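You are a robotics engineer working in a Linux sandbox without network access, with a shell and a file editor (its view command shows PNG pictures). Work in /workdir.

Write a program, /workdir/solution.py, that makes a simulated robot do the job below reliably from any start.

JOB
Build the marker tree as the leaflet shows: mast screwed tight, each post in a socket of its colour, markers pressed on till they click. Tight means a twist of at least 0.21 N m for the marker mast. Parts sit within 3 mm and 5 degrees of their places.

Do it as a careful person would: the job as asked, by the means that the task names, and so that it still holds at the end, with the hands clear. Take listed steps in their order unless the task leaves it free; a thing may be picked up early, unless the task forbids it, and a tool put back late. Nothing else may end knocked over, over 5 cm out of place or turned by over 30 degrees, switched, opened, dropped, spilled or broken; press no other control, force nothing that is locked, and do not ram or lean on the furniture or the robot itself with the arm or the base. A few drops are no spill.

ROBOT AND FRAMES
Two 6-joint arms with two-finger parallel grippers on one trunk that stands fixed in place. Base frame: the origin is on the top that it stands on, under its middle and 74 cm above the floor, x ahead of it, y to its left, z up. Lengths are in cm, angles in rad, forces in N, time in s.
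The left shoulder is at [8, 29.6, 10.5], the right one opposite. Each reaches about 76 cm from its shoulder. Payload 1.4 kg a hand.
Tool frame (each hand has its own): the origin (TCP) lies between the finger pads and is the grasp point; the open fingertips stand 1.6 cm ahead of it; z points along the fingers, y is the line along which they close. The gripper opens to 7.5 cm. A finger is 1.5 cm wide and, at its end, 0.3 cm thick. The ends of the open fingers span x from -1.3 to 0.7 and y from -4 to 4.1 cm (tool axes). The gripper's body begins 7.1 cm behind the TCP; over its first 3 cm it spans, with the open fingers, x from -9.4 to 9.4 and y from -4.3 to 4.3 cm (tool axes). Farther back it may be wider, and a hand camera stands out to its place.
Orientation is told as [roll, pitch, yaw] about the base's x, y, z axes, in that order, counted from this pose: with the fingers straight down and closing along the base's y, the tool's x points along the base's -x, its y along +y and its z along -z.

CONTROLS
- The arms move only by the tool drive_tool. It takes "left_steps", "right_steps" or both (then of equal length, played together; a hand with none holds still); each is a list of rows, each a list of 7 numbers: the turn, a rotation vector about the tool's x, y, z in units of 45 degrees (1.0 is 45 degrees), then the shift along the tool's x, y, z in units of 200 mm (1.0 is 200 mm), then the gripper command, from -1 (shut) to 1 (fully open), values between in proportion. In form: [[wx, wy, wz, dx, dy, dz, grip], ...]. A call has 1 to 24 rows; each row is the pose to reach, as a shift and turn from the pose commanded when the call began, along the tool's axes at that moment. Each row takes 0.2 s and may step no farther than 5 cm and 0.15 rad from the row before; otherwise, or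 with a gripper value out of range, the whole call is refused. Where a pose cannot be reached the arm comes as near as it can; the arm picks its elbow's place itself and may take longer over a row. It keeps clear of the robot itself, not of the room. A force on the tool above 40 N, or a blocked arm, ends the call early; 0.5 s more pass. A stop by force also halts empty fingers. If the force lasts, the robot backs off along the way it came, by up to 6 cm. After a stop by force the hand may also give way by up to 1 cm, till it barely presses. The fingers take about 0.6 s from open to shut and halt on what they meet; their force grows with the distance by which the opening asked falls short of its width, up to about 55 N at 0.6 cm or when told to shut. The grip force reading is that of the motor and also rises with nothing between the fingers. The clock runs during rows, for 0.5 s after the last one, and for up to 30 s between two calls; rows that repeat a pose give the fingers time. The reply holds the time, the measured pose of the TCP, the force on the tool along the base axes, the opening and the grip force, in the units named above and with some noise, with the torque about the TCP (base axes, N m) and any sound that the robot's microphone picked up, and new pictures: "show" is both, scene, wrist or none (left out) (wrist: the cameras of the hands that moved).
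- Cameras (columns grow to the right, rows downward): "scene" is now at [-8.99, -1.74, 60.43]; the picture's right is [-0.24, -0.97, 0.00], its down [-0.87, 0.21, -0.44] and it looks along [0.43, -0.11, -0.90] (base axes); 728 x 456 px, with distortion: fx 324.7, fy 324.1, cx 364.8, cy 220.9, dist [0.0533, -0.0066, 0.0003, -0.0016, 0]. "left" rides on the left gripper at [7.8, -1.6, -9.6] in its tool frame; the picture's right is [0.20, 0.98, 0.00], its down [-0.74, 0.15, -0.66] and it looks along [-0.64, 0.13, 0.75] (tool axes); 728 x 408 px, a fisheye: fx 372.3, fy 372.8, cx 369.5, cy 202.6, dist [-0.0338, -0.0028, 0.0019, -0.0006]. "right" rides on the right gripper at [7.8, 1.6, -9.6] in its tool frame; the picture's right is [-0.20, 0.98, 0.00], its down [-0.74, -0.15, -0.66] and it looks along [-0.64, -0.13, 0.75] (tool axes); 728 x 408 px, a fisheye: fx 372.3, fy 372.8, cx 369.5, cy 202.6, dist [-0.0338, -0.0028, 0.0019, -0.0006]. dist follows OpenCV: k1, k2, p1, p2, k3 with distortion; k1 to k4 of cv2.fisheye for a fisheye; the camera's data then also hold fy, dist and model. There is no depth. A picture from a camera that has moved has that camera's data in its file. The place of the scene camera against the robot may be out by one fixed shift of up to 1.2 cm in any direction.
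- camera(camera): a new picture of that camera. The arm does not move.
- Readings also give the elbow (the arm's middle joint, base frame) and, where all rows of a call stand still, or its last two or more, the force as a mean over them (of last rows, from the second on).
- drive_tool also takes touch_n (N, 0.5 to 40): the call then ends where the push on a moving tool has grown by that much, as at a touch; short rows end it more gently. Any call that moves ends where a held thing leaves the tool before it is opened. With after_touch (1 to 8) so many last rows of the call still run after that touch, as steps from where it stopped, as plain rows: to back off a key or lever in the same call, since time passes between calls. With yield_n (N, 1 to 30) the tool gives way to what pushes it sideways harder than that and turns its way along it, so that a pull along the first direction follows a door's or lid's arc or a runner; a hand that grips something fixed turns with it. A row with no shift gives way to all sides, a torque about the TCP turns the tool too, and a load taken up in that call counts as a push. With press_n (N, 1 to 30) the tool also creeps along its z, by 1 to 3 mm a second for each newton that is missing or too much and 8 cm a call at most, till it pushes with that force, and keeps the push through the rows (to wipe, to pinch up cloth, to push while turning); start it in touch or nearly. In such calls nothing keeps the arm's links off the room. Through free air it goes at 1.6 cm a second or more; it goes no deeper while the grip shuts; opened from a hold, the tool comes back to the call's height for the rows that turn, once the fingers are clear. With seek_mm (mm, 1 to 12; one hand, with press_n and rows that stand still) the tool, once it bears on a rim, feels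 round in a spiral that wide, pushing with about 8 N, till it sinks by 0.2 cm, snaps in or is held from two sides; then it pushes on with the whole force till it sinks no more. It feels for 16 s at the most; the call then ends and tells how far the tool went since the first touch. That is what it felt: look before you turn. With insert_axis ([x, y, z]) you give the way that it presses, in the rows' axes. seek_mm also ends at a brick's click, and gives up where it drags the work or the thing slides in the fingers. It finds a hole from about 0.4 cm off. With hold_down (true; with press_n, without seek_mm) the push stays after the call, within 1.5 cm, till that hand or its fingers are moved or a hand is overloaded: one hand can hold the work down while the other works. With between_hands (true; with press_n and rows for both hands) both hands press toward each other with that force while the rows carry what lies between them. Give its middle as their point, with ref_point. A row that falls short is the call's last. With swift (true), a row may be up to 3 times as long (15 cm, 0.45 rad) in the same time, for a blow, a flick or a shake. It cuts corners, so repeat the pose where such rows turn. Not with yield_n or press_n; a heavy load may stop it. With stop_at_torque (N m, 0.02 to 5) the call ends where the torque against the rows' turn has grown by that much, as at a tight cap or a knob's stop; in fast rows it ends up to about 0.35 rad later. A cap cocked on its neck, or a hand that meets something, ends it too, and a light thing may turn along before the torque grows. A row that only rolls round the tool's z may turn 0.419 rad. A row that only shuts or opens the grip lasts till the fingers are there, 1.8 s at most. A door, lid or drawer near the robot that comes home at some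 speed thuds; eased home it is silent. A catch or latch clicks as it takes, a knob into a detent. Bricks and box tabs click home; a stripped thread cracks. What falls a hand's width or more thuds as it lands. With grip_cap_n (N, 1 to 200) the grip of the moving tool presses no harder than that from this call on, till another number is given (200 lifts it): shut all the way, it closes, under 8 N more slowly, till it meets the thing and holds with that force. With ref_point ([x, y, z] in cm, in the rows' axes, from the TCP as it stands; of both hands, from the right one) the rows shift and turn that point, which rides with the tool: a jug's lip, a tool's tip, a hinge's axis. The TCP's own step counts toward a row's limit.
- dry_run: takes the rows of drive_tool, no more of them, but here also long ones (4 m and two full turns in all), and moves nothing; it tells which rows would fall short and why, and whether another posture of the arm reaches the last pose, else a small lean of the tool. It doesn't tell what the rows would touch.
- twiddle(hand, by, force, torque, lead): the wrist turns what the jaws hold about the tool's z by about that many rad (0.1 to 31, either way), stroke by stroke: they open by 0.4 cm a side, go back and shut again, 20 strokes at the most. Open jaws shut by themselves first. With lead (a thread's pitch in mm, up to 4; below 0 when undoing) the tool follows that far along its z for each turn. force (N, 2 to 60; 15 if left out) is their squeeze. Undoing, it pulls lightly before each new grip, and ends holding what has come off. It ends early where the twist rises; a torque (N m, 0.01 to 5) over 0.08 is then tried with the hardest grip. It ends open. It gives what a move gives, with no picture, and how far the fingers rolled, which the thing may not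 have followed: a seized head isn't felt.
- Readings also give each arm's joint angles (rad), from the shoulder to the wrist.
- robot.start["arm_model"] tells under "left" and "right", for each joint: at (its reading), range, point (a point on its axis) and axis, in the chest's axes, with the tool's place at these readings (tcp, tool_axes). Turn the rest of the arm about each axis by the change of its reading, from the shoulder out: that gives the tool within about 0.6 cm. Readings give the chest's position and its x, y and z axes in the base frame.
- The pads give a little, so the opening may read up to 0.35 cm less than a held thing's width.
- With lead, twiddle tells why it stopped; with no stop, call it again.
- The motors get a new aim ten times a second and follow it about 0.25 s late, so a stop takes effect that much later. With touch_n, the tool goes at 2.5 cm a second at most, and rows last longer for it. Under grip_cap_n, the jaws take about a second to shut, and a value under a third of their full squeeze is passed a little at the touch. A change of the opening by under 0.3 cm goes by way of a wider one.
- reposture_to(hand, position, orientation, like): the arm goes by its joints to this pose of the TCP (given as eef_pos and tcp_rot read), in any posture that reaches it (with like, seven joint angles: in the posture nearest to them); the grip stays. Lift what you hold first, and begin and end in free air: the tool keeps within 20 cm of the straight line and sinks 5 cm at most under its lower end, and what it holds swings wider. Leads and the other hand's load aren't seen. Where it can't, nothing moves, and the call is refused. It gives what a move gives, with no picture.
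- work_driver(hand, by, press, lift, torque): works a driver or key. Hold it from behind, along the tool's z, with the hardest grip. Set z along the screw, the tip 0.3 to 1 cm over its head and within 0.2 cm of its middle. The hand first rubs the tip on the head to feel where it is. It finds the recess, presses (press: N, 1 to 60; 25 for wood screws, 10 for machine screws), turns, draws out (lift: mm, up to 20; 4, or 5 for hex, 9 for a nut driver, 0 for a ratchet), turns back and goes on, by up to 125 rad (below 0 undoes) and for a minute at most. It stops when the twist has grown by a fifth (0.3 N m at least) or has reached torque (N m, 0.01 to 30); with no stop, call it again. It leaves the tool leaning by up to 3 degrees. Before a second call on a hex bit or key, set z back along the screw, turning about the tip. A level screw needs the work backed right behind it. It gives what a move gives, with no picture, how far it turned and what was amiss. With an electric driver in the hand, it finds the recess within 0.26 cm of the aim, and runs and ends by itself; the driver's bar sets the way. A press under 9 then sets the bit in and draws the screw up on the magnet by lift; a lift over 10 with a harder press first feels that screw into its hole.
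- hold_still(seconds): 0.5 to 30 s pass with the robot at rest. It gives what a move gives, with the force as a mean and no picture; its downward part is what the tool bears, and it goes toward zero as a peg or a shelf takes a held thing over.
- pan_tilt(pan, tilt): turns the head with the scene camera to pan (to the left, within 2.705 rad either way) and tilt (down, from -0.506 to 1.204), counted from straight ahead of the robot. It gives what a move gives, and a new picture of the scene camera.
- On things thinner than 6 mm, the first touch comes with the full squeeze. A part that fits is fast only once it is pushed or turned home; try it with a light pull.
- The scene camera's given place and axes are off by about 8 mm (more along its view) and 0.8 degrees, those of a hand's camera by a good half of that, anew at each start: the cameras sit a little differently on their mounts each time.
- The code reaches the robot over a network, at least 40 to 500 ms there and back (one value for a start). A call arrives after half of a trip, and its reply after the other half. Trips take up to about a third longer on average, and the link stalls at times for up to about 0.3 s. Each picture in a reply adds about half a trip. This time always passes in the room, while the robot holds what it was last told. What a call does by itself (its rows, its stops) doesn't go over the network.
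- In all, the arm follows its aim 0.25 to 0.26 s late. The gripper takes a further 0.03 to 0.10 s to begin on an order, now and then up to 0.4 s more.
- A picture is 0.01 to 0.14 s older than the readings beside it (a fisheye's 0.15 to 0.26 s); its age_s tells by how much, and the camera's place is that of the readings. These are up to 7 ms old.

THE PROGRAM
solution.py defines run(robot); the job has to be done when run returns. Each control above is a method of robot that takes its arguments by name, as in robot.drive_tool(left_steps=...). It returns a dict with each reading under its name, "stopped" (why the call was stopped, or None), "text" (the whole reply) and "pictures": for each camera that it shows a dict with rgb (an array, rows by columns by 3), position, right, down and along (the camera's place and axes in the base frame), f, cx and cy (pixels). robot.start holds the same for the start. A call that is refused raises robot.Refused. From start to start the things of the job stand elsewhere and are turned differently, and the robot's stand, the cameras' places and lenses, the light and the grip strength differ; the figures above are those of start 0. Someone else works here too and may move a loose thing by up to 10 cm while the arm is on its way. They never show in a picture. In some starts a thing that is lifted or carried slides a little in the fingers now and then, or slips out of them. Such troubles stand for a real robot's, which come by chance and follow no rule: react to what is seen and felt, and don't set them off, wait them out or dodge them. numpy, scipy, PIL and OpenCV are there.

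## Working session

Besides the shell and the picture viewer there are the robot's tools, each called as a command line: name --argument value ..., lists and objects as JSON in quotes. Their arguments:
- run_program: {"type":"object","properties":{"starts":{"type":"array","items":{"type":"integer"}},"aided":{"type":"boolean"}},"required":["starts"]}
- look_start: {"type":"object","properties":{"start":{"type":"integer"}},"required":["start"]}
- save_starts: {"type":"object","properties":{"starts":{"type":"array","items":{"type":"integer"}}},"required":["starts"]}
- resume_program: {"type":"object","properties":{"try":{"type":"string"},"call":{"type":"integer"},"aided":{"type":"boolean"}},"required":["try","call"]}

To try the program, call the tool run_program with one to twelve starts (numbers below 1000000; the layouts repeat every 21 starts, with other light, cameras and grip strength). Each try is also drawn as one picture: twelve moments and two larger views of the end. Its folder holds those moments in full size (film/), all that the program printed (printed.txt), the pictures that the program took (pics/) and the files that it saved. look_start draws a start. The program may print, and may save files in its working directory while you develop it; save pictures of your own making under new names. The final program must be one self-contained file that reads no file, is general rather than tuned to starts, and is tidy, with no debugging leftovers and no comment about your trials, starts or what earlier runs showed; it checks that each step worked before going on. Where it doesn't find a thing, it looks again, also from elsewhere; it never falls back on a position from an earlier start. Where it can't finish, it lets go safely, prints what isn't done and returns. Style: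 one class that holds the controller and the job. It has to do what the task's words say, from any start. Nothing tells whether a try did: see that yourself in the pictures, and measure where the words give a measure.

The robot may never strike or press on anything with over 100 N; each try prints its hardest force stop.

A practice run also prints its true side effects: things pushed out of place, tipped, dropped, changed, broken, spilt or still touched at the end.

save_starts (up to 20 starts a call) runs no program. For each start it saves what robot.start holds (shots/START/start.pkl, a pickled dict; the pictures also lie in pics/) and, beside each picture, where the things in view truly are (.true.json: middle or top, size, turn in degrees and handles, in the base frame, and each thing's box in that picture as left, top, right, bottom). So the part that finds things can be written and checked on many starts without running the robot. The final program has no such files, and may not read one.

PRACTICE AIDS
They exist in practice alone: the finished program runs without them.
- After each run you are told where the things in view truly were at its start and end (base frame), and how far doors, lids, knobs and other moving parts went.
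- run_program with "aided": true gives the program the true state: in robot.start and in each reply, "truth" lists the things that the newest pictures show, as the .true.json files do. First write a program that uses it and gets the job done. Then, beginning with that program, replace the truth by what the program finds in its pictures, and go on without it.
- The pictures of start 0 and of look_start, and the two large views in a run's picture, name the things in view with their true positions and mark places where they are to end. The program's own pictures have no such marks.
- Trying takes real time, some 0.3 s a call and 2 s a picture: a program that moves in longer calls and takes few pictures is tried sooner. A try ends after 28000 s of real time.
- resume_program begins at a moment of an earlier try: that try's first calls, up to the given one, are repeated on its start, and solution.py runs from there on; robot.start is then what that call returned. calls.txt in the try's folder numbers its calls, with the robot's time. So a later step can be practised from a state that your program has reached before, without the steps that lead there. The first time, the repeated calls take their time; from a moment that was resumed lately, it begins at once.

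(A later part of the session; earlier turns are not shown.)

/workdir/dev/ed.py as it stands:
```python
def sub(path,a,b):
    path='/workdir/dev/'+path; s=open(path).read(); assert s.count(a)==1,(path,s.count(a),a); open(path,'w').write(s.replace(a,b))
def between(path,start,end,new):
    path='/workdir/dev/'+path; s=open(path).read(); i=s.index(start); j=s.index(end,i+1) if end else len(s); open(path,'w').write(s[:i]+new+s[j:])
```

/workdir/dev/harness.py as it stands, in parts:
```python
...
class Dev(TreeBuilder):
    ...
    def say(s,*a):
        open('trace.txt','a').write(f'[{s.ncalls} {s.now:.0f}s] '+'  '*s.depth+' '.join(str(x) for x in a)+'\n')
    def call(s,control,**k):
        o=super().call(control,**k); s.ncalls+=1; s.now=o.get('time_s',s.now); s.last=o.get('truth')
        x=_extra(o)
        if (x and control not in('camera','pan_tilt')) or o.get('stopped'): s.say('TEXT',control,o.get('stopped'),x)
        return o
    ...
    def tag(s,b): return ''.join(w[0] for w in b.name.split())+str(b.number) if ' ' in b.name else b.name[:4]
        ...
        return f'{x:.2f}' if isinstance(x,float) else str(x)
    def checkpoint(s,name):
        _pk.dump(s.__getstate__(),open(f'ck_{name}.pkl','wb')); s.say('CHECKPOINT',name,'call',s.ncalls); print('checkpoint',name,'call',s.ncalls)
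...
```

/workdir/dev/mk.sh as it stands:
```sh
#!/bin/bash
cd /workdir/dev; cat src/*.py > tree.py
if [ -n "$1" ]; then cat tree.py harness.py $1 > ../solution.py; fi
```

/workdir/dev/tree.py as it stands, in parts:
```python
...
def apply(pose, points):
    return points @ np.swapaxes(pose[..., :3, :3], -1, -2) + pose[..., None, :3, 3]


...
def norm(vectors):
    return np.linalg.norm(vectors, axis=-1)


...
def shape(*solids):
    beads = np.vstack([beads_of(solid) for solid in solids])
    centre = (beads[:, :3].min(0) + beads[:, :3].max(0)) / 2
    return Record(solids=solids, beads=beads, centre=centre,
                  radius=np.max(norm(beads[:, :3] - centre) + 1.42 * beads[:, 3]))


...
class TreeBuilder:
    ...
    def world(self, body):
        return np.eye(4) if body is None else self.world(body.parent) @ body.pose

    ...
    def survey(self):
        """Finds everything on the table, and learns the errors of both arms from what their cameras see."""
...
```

View /workdir/dev/a.png

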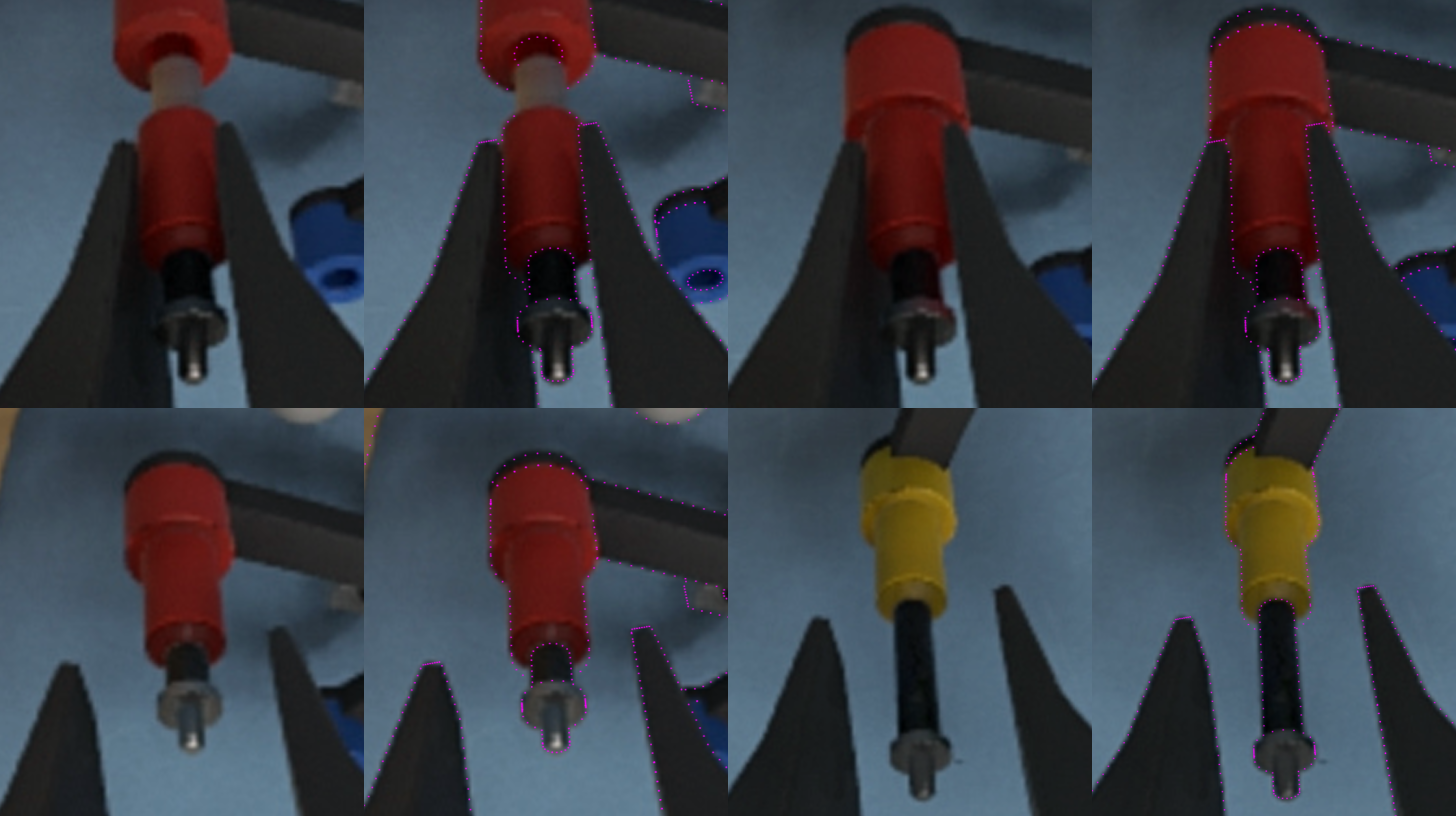

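```bash
cd /workdir/dev; python - <<'EOF'
from ed import *
sub('harness.py',"s.last=o.get('truth')\n","s.last=o.get('truth')\n        if s.last: s.truths={**getattr(s,'truths',{}),**{(t['name'],tuple(t['centre'])):t for t in s.last}}\n")
sub('harness.py',"    def checkpoint(s,name):","""    def compare(s):
        out=[]
        for b in s.parts+[s.leaflet]:
            if not b.known: out.append(s.tag(b)+':?'); continue
            c=apply(s.world(b),b.shape.centre)[0]; T=[np.array(k[1]) for k in getattr(s,'truths',{}) if k[0].endswith(b.name)]
            if T:
                e=min(norm((t-c)[:2]) for t in T)
                if e>(1.5 if b is not s.leaflet else 2.5): out.append(f'{s.tag(b)}:{e:.1f}')
        return ' '.join(out)
    def checkpoint(s,name):""")
EOF
cat > x9.py <<'EOF'
def run(robot):
    d=Dev(robot)
    try:
        d.survey()
    except Exception: d.say(_tb.format_exc()); print(_tb.format_exc()[-300:])
    d.checkpoint('survey'); print(d.compare(), 'pics',d.npic,'cpu',round(_tm.process_time()))
EOF
./mk.sh x9.py
```

```text
(no output)
```

run_program --starts '[2,3,4,5,6,7,8,9,10,11]' --aided true

```text
start 2: the program ran to its end; ended at 79 s after 29 calls; force stops 0; side effects: none; picture: runs/019_start2/film.png
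truly, at the start (base frame, cm): marker spider middle [22.9, -6.6, 1.0], turned -77.0 degrees; clamp collar middle [-5.3, -8.9, 0.5], turned -109.0 degrees; red post middle [42.2, -29.5, 3.5], turned -45.0 degrees; yellow post middle [49.2, -36.5, 4.5], turned -45.0 degrees; red post middle [52.6, -39.9, 3.5], turned -45.0 degrees; blue post middle [45.7, -33.0, 5.6], turned -45.0 degrees; marker mast middle [-12.3, -2.9, 5.4], turned -129.0 degrees; small marker middle [28.1, -28.0, 1.0], turned -70.0 degrees; small marker middle [29.4, -35.2, 1.0], turned 130.0 degrees; small marker middle [39.1, -14.7, 1.0], turned 138.0 degrees; small marker middle [49.8, -28.8, 1.0], turned -87.0 degrees; small marker middle [69.2, -30.8, 1.0], turned 34.0 degrees; small marker middle [34.0, -39.1, 1.0], turned -139.0 degrees; large marker middle [15.6, 9.1, 1.5], turned -167.0 degrees; leaflet middle [52.1, 5.5, 13.3], turned -52.0 degrees
truly, at the end (base frame, cm): marker spider middle [22.9, -6.6, 1.0], turned -77.0 degrees; clamp collar middle [-5.3, -8.9, 0.5], turned -109.0 degrees; red post middle [42.2, -29.5, 3.5], turned -45.0 degrees; blue post middle [56.1, -43.4, 5.6], turned -45.0 degrees; yellow post middle [49.2, -36.5, 4.5], turned -45.0 degrees; red post middle [52.6, -39.9, 3.5], turned -45.0 degrees; blue post middle [45.7, -33.0, 5.6], turned -45.0 degrees; yellow post middle [59.6, -46.8, 4.5], turned -45.0 degrees; marker mast middle [-12.3, -2.9, 5.4], turned -129.0 degrees; small marker middle [28.1, -28.0, 1.0], turned -70.0 degrees; small marker middle [29.4, -35.2, 1.0], turned 130.0 degrees; small marker middle [39.1, -14.7, 1.0], turned 138.0 degrees; small marker middle [49.8, -28.8, 1.0], turned -87.0 degrees; small marker middle [69.2,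 -30.8, 1.0], turned 34.0 degrees; small marker middle [34.0, -39.1, 1.0], turned -139.0 degrees; large marker middle [15.6, 9.1, 1.5], turned -167.0 degrees
checkpoint survey call 29
mast:4.2 sm30:1.5 leaf:2.9 pics 14 cpu 11

start 3: the program ran to its end; ended at 88 s after 30 calls; force stops 0; side effects: none; picture: runs/019_start3/film.png
truly, at the start (base frame, cm): marker spider middle [43.0, 28.9, 1.0], turned 32.0 degrees; clamp collar middle [52.9, 45.9, 0.5], turned 142.0 degrees; red post middle [20.0, 7.2, 3.5], turned -135.0 degrees; blue post middle [6.1, -6.6, 5.6], turned -135.0 degrees; yellow post middle [13.0, 0.3, 4.5], turned -135.0 degrees; red post middle [9.6, -3.1, 3.5], turned -135.0 degrees; blue post middle [16.5, 3.8, 5.6], turned -135.0 degrees; yellow post middle [2.7, -10.1, 4.5], turned -135.0 degrees; marker mast middle [25.3, 44.8, 5.4], turned -158.0 degrees; small marker middle [13.8, 7.6, 1.6], turned -85.0 degrees; small marker middle [-5.9, 11.5, 1.0], turned 139.0 degrees; small marker middle [17.7, 20.3, 1.0], turned 154.0 degrees; small marker middle [24.1, 9.9, 1.0], turned -40.0 degrees; small marker middle [7.1, -13.6, 1.0], turned -48.0 degrees; large marker middle [47.1, 50.3, 1.5], turned 91.0 degrees; leaflet middle [53.6, 1.8, 13.3], turned -133.0 degrees
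truly, at the end (base frame, cm): marker spider middle [43.0, 28.9, 1.0], turned 32.0 degrees; clamp collar middle [52.9, 45.9, 0.5], turned 142.0 degrees; red post middle [20.0, 7.2, 3.5], turned -135.0 degrees; blue post middle [6.1, -6.6, 5.6], turned -135.0 degrees; yellow post middle [13.0, 0.3, 4.5], turned -135.0 degrees; red post middle [9.6, -3.1, 3.5], turned -135.0 degrees; blue post middle [16.5, 3.8, 5.6], turned -135.0 degrees; yellow post middle [2.7, -10.1, 4.5], turned -135.0 degrees; marker mast middle [25.3, 44.8, 5.4], turned -158.0 degrees; small marker middle [13.8, 7.6, 1.6], turned -85.0 degrees; small marker middle [-7.5, -5.7, 1.0], turned -90.0 degrees; small marker middle [-5.9, 11.5, 1.0], turned 139.0 degrees; small marker middle [17.7, 20.3, 1.0], turned 154.0 degrees; small marker middle [24.1, 9.9, 1.0], turned -40.0 degrees; small marker middle [7.1, -13.6, 1.0], turned -48.0 degrees; large marker middle [47.1, 50.3, 1.5], turned 91.0 degrees
checkpoint survey call 30
 pics 14 cpu 13

start 4: the program ran to its end; ended at 89 s after 31 calls; force stops 0; side effects: none; picture: runs/019_start4/film.png
truly, at the start (base frame, cm): marker spider middle [28.2, 20.8, 1.0], turned 66.0 degrees; clamp collar middle [6.2, 14.2, 0.5], turned -120.0 degrees; red post middle [24.0, -15.7, 3.5], turned -90.0 degrees; blue post middle [24.0, -35.3, 5.6], turned -90.0 degrees; yellow post middle [24.0, -25.5, 4.5], turned -90.0 degrees; red post middle [24.0, -30.4, 3.5], turned -90.0 degrees; blue post middle [24.0, -20.6, 5.6], turned -90.0 degrees; yellow post middle [24.0, -40.2, 4.5], turned -90.0 degrees; marker mast middle [13.9, 40.1, 5.4], turned 65.0 degrees; small marker middle [32.6, -1.7, 1.0], turned 73.0 degrees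; small marker middle [12.7, -7.4, 1.0], turned 96.0 degrees; small marker middle [19.5, -21.6, 1.6], turned 40.0 degrees; small marker middle [34.3, -49.3, 1.0], turned 0.0 degrees; small marker middle [32.0, -7.2, 1.0], turned -132.0 degrees; small marker middle [29.1, -11.9, 1.0], turned 33.0 degrees; large marker middle [23.8, 40.5, 1.5], turned -35.0 degrees
truly, at the end (base frame, cm): marker spider middle [28.2, 20.8, 1.0], turned 66.0 degrees; clamp collar middle [6.2, 14.2, 0.5], turned -120.0 degrees; red post middle [24.0, -15.7, 3.5], turned -90.0 degrees; blue post middle [24.0, -35.3, 5.6], turned -90.0 degrees; yellow post middle [24.0, -25.5, 4.5], turned -90.0 degrees; red post middle [24.0, -30.4, 3.5], turned -90.0 degrees; blue post middle [24.0, -20.6, 5.6], turned -90.0 degrees; yellow post middle [24.0, -40.2, 4.5], turned -90.0 degrees; marker mast middle [13.9, 40.1, 5.4], turned 65.0 degrees; small marker middle [32.6, -1.7, 1.0], turned 73.0 degrees; small marker middle [12.7, -7.4, 1.0], turned 96.0 degrees; small marker middle [19.5, -21.6, 1.6], turned 40.0 degrees; small marker middle [34.3, -49.3, 1.0], turned 0.0 degrees; small marker middle [32.0, -7.2, 1.0], turned -132.0 degrees; small marker middle [29.1, -11.9, 1.0], turned 33.0 degrees; large marker middle [23.8, 40.5, 1.5], turned -35.0 degrees
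checkpoint survey call 31
 pics 14 cpu 12

start 5: the program ran to its end; ended at 94 s after 30 calls; force stops 0; side effects: none; picture: runs/019_start5/film.png
truly, at the start (base frame, cm): marker spider middle [18.2, -9.5, 1.0], turned 170.0 degrees; clamp collar middle [22.7, 19.0, 0.5], turned -30.0 degrees; red post middle [29.0, -30.7, 3.5], turned -90.0 degrees; blue post middle [29.0, -50.3, 5.6], turned -90.0 degrees; yellow post middle [29.0, -40.5, 4.5], turned -90.0 degrees; red post middle [29.0, -45.4, 3.5], turned -90.0 degrees; blue post middle [29.0, -35.6, 5.6], turned -90.0 degrees; yellow post middle [29.0, -55.2, 4.5], turned -90.0 degrees; marker mast middle [43.2, 15.7, 5.4], turned 120.0 degrees; small marker middle [5.7, -49.8, 1.0], turned 156.0 degrees; small marker middle [5.3, -45.6, 1.0], turned -79.0 degrees; small marker middle [13.5, -29.1, 1.0], turned 30.0 degrees; small marker middle [14.8, -46.1, 1.0], turned -119.0 degrees; small marker middle [34.9, -65.7, 1.0], turned 175.0 degrees; large marker middle [39.2, -10.8, 1.5], turned -107.0 degrees; leaflet middle [59.6, -16.8, 13.3], turned -101.0 degrees
truly, at the end (base frame, cm): marker spider middle [18.2, -9.5, 1.0], turned 170.0 degrees; clamp collar middle [22.7, 19.0, 0.5], turned -30.0 degrees; red post middle [29.0, -30.7, 3.5], turned -90.0 degrees; blue post middle [29.0, -50.3, 5.6], turned -90.0 degrees; yellow post middle [29.0, -40.5, 4.5], turned -90.0 degrees; red post middle [29.0, -45.4, 3.5], turned -90.0 degrees; blue post middle [29.0, -35.6, 5.6], turned -90.0 degrees; yellow post middle [29.0, -55.2, 4.5], turned -90.0 degrees; marker mast middle [43.2, 15.7, 5.4], turned 120.0 degrees; small marker middle [5.7, -49.8, 1.0], turned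 156.0 degrees; small marker middle [5.3, -45.6, 1.0], turned -79.0 degrees; small marker middle [13.5, -29.1, 1.0], turned 30.0 degrees; small marker middle [14.8, -46.1, 1.0], turned -119.0 degrees; small marker middle [15.4, -38.3, 1.0], turned 159.0 degrees; large marker middle [39.2, -10.8, 1.5], turned -107.0 degrees; leaflet middle [59.6, -16.8, 13.3], turned -101.0 degrees
checkpoint survey call 30
 pics 14 cpu 10

start 6: the program ran to its end; ended at 87 s after 33 calls; force stops 0; side effects: none; picture: runs/019_start6/film.png
truly, at the start (base frame, cm): marker spider middle [45.1, 41.5, 1.0], turned 9.0 degrees; clamp collar middle [16.0, 29.0, 0.5], turned 163.0 degrees; red post middle [29.0, -0.7, 3.5], turned -90.0 degrees; blue post middle [29.0, -20.3, 5.6], turned -90.0 degrees; yellow post middle [29.0, -10.5, 4.5], turned -90.0 degrees; red post middle [29.0, -15.4, 3.5], turned -90.0 degrees; blue post middle [29.0, -5.6, 5.6], turned -90.0 degrees; yellow post middle [29.0, -25.2, 4.5], turned -90.0 degrees; marker mast middle [11.5, 42.4, 5.4], turned 101.0 degrees; small marker middle [38.9, -19.2, 1.0], turned -150.0 degrees; small marker middle [44.2, 4.1, 1.0], turned 85.0 degrees; small marker middle [30.1, -36.8, 1.0], turned 149.0 degrees; small marker middle [18.4, 13.4, 1.0], turned -32.0 degrees; small marker middle [24.4, -4.3, 1.6], turned -77.0 degrees; small marker middle [17.4, -17.4, 1.0], turned 105.0 degrees; large marker middle [30.4, 27.8, 1.5], turned 143.0 degrees
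truly, at the end (base frame, cm): marker spider middle [45.1, 41.5, 1.0], turned 9.0 degrees; clamp collar middle [16.0, 29.0, 0.5], turned 163.0 degrees; red post middle [29.0, -0.7, 3.5], turned -90.0 degrees; blue post middle [29.0, -20.3, 5.6], turned -90.0 degrees; yellow post middle [29.0, -10.5, 4.5], turned -90.0 degrees; red post middle [29.0, -15.4, 3.5], turned -90.0 degrees; blue post middle [29.0, -5.6, 5.6], turned -90.0 degrees; yellow post middle [29.0, -25.2, 4.5], turned -90.0 degrees; marker mast middle [11.5, 42.4, 5.4], turned 101.0 degrees; small marker middle [38.9, -19.2, 1.0], turned -150.0 degrees; small marker middle [44.2, 4.1, 1.0], turned 85.0 degrees; small marker middle [30.1, -36.8, 1.0], turned 149.0 degrees; small marker middle [18.4, 13.4, 1.0], turned -32.0 degrees; small marker middle [24.4, -4.3, 1.6], turned -77.0 degrees; small marker middle [17.4, -17.4, 1.0], turned 105.0 degrees; large marker middle [30.4, 27.8, 1.5], turned 143.0 degrees
checkpoint survey call 33
 pics 16 cpu 12

start 7: the program ran to its end; ended at 67 s after 26 calls; force stops 0; side effects: none; picture: runs/019_start7/film.png
truly, at the start (base frame, cm): marker spider middle [27.6, 14.6, 1.0], turned 20.0 degrees; clamp collar middle [46.8, 34.6, 0.5], turned 137.0 degrees; red post middle [29.0, -20.7, 3.5], turned -90.0 degrees; blue post middle [29.0, -40.3, 5.6], turned -90.0 degrees; yellow post middle [29.0, -30.5, 4.5], turned -90.0 degrees; red post middle [29.0, -35.4, 3.5], turned -90.0 degrees; blue post middle [29.0, -25.6, 5.6], turned -90.0 degrees; yellow post middle [29.0, -45.2, 4.5], turned -90.0 degrees; marker mast middle [9.7, 3.8, 5.4], turned -112.0 degrees; small marker middle [20.7, -12.0, 1.0], turned 134.0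 degrees; small marker middle [11.5, -44.9, 1.0], turned 146.0 degrees; small marker middle [39.1, -8.9, 1.0], turned 146.0 degrees; small marker middle [33.1, -52.4, 1.0], turned -140.0 degrees; small marker middle [15.9, -15.4, 1.0], turned 27.0 degrees; small marker middle [21.5, -27.9, 1.6], turned 120.0 degrees; large marker middle [26.7, 33.8, 1.5], turned -61.0 degrees
truly, at the end (base frame, cm): marker spider middle [27.6, 14.6, 1.0], turned 20.0 degrees; clamp collar middle [46.8, 34.6, 0.5], turned 137.0 degrees; red post middle [29.0, -20.7, 3.5], turned -90.0 degrees; blue post middle [29.0, -40.3, 5.6], turned -90.0 degrees; yellow post middle [29.0, -30.5, 4.5], turned -90.0 degrees; red post middle [29.0, -35.4, 3.5], turned -90.0 degrees; blue post middle [29.0, -25.6, 5.6], turned -90.0 degrees; yellow post middle [29.0, -45.2, 4.5], turned -90.0 degrees; marker mast middle [9.7, 3.8, 5.4], turned -112.0 degrees; small marker middle [20.7, -12.0, 1.0], turned 134.0 degrees; small marker middle [11.5, -44.9, 1.0], turned 146.0 degrees; small marker middle [39.1, -8.9, 1.0], turned 146.0 degrees; small marker middle [33.1, -52.4, 1.0], turned -140.0 degrees; small marker middle [15.9, -15.4, 1.0], turned 27.0 degrees; small marker middle [21.5, -27.9, 1.6], turned 120.0 degrees; large marker middle [26.7, 33.8, 1.5], turned -61.0 degrees
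checkpoint survey call 26
leaf:2.5 pics 14 cpu 11

start 8: the program ran to its end; ended at 74 s after 28 calls; force stops 0; side effects: none; picture: runs/019_start8/film.png
truly, at the start (base frame, cm): marker spider middle [29.0, 29.3, 1.0], turned -6.0 degrees; clamp collar middle [10.1, 13.2, 0.5], turned -105.0 degrees; red post middle [29.0, -0.7, 3.5], turned -90.0 degrees; blue post middle [29.0, -20.3, 5.6], turned -90.0 degrees; yellow post middle [29.0, -10.5, 4.5], turned -90.0 degrees; red post middle [29.0, -15.4, 3.5], turned -90.0 degrees; blue post middle [29.0, -5.6, 5.6], turned -90.0 degrees; yellow post middle [29.0, -25.2, 4.5], turned -90.0 degrees; marker mast middle [13.9, 52.4, 5.4], turned 53.0 degrees; small marker middle [25.1, 17.7, 0.9], turned 171.0 degrees; small marker middle [38.2, -9.2, 1.0], turned -166.0 degrees; small marker middle [15.6, -5.5, 1.0], turned -33.0 degrees; small marker middle [40.9, -28.3, 1.0], turned -86.0 degrees; small marker middle [42.4, -21.9, 1.0], turned 125.0 degrees; small marker middle [14.8, 17.4, 1.0], turned -131.0 degrees; large marker middle [20.9, 57.9, 1.5], turned -22.0 degrees
truly, at the end (base frame, cm): marker spider middle [29.0, 29.3, 1.0], turned -6.0 degrees; clamp collar middle [10.1, 13.2, 0.5], turned -105.0 degrees; red post middle [29.0, -0.7, 3.5], turned -90.0 degrees; blue post middle [29.0, -20.3, 5.6], turned -90.0 degrees; yellow post middle [29.0, -10.5, 4.5], turned -90.0 degrees; red post middle [29.0, -15.4, 3.5], turned -90.0 degrees; blue post middle [29.0, -5.6, 5.6], turned -90.0 degrees; yellow post middle [29.0, -25.2, 4.5], turned -90.0 degrees; small marker middle [25.1, 17.7, 0.9], turned 171.0 degrees; small marker middle [38.2, -9.2, 1.0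], turned -166.0 degrees; small marker middle [15.6, -5.5, 1.0], turned -33.0 degrees; small marker middle [14.8, 17.4, 1.0], turned -131.0 degrees; large marker middle [20.9, 57.9, 1.5], turned -22.0 degrees; leaflet middle [55.3, 7.8, 13.3], turned -82.0 degrees
checkpoint survey call 28
leaf:2.7 pics 14 cpu 13

start 9: the program ran to its end; ended at 80 s after 28 calls; force stops 0; side effects: none; picture: runs/019_start9/film.png
truly, at the start (base frame, cm): marker spider middle [27.2, 2.8, 1.0], turned -1.0 degrees; clamp collar middle [16.3, 27.1, 0.5], turned 122.0 degrees; red post middle [29.0, -30.7, 3.5], turned -90.0 degrees; blue post middle [29.0, -50.3, 5.6], turned -90.0 degrees; yellow post middle [29.0, -40.5, 4.5], turned -90.0 degrees; red post middle [29.0, -45.4, 3.5], turned -90.0 degrees; blue post middle [29.0, -35.6, 5.6], turned -90.0 degrees; yellow post middle [29.0, -55.2, 4.5], turned -90.0 degrees; marker mast middle [5.2, 6.8, 5.4], turned 171.0 degrees; small marker middle [34.8, -22.0, 1.0], turned -68.0 degrees; small marker middle [39.6, -38.3, 1.0], turned 64.0 degrees; small marker middle [16.5, -54.3, 0.9], turned 88.0 degrees; small marker middle [39.6, -47.8, 1.0], turned 105.0 degrees; small marker middle [8.3, -12.5, 1.0], turned -2.0 degrees; small marker middle [36.3, -30.3, 1.0], turned -113.0 degrees; large marker middle [28.8, 19.7, 1.5], turned -50.0 degrees
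truly, at the end (base frame, cm): marker spider middle [27.2, 2.8, 1.0], turned -1.0 degrees; clamp collar middle [16.3, 27.1, 0.5], turned 122.0 degrees; red post middle [29.0, -30.7, 3.5], turned -90.0 degrees; blue post middle [29.0, -50.3, 5.6], turned -90.0 degrees; yellow post middle [29.0, -40.5, 4.5], turned -90.0 degrees; red post middle [29.0, -45.4, 3.5], turned -90.0 degrees; blue post middle [29.0, -35.6, 5.6], turned -90.0 degrees; yellow post middle [29.0, -55.2, 4.5], turned -90.0 degrees; marker mast middle [5.2, 6.8, 5.4], turned 171.0 degrees; small marker middle [34.8, -22.0, 1.0], turned -68.0 degrees; small marker middle [39.6, -38.3, 1.0], turned 64.0 degrees; small marker middle [16.5, -54.3, 0.9], turned 88.0 degrees; small marker middle [39.6, -47.8, 1.0], turned 105.0 degrees; small marker middle [8.3, -12.5, 1.0], turned -2.0 degrees; small marker middle [36.3, -30.3, 1.0], turned -113.0 degrees; large marker middle [28.8, 19.7, 1.5], turned -50.0 degrees
checkpoint survey call 28
mast:4.7 pics 14 cpu 12

start 10: the program ran to its end; ended at 80 s after 28 calls; force stops 0; side effects: none; picture: runs/019_start10/film.png
truly, at the start (base frame, cm): marker spider middle [25.3, 29.8, 1.0], turned 173.0 degrees; clamp collar middle [26.8, 53.7, 0.5], turned -19.0 degrees; red post middle [29.0, -0.7, 3.5], turned -90.0 degrees; blue post middle [29.0, -20.3, 5.6], turned -90.0 degrees; yellow post middle [29.0, -10.5, 4.5], turned -90.0 degrees; red post middle [29.0, -15.4, 3.5], turned -90.0 degrees; blue post middle [29.0, -5.6, 5.6], turned -90.0 degrees; yellow post middle [29.0, -25.2, 4.5], turned -90.0 degrees; marker mast middle [22.7, 46.4, 6.0], turned -75.0 degrees; small marker middle [40.3, 20.2, 1.0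], turned 40.0 degrees; small marker middle [20.8, -27.7, 1.0], turned 20.0 degrees; small marker middle [9.5, 18.2, 1.0], turned -94.0 degrees; small marker middle [5.2, -12.9, 1.0], turned 15.0 degrees; small marker middle [16.8, 10.0, 1.0], turned 163.0 degrees; small marker middle [38.1, 0.0, 1.0], turned 39.0 degrees; large marker middle [15.0, 43.9, 1.5], turned -144.0 degrees
truly, at the end (base frame, cm): marker spider middle [25.3, 29.8, 1.0], turned 173.0 degrees; clamp collar middle [26.8, 53.7, 0.5], turned -19.0 degrees; red post middle [29.0, -0.7, 3.5], turned -90.0 degrees; blue post middle [29.0, -20.3, 5.6], turned -90.0 degrees; yellow post middle [29.0, -10.5, 4.5], turned -90.0 degrees; red post middle [29.0, -15.4, 3.5], turned -90.0 degrees; blue post middle [29.0, -5.6, 5.6], turned -90.0 degrees; yellow post middle [29.0, -25.2, 4.5], turned -90.0 degrees; marker mast middle [22.7, 46.4, 6.0], turned -75.0 degrees; small marker middle [40.3, 20.2, 1.0], turned 40.0 degrees; small marker middle [20.8, -27.7, 1.0], turned 20.0 degrees; small marker middle [9.5, 18.2, 1.0], turned -94.0 degrees; small marker middle [5.2, -12.9, 1.0], turned 15.0 degrees; small marker middle [16.8, 10.0, 1.0], turned 163.0 degrees; small marker middle [38.1, 0.0, 1.0], turned 39.0 degrees; large marker middle [15.0, 43.9, 1.5], turned -144.0 degrees
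checkpoint survey call 28
 pics 14 cpu 12

start 11: the program ran to its end; ended at 96 s after 32 calls; force stops 0; side effects: none; picture: runs/019_start11/film.png
truly, at the start (base frame, cm): marker spider middle [22.7, -18.7, 1.0], turned 78.0 degrees; clamp collar middle [24.1, 5.5, 0.5], turned -86.0 degrees; red post middle [42.2, -29.5, 3.5], turned -45.0 degrees; blue post middle [56.1, -43.4, 5.6], turned -45.0 degrees; yellow post middle [49.2, -36.5, 4.5], turned -45.0 degrees; red post middle [52.6, -39.9, 3.5], turned -45.0 degrees; blue post middle [45.7, -33.0, 5.6], turned -45.0 degrees; yellow post middle [59.6, -46.8, 4.5], turned -45.0 degrees; marker mast middle [4.3, 13.6, 5.4], turned 64.0 degrees; small marker middle [40.4, -21.8, 1.0], turned 66.0 degrees; small marker middle [34.6, -52.1, 1.0], turned 127.0 degrees; small marker middle [69.6, -33.8, 1.0], turned 6.0 degrees; small marker middle [68.2, -43.7, 1.0], turned 54.0 degrees; small marker middle [33.5, -6.4, 1.0], turned -8.0 degrees; small marker middle [46.8, -19.2, 1.0], turned 1.0 degrees; large marker middle [3.6, -13.4, 1.5], turned -27.0 degrees
truly, at the end (base frame, cm): marker spider middle [22.7, -18.7, 1.0], turned 78.0 degrees; clamp collar middle [24.1, 5.5, 0.5], turned -86.0 degrees; red post middle [42.2, -29.5, 3.5], turned -45.0 degrees; blue post middle [56.1, -43.4, 5.6], turned -45.0 degrees; yellow post middle [49.2, -36.5, 4.5], turned -45.0 degrees; red post middle [52.6, -39.9, 3.5], turned -45.0 degrees; blue post middle [45.7, -33.0, 5.6], turned -45.0 degrees; yellow post middle [59.6, -46.8, 4.5], turned -45.0 degrees; marker mast middle [4.3, 13.6, 5.4], turned 64.0 degrees; small marker middle [40.4, -21.8, 1.0], turned 66.0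 degrees; small marker middle [34.6, -52.1, 1.0], turned 127.0 degrees; small marker middle [69.6, -33.8, 1.0], turned 6.0 degrees; small marker middle [68.2, -43.7, 1.0], turned 54.0 degrees; small marker middle [33.5, -6.4, 1.0], turned -8.0 degrees; small marker middle [46.8, -19.2, 1.0], turned 1.0 degrees; large marker middle [3.6, -13.4, 1.5], turned -27.0 degrees
checkpoint survey call 32
 pics 14 cpu 12
```

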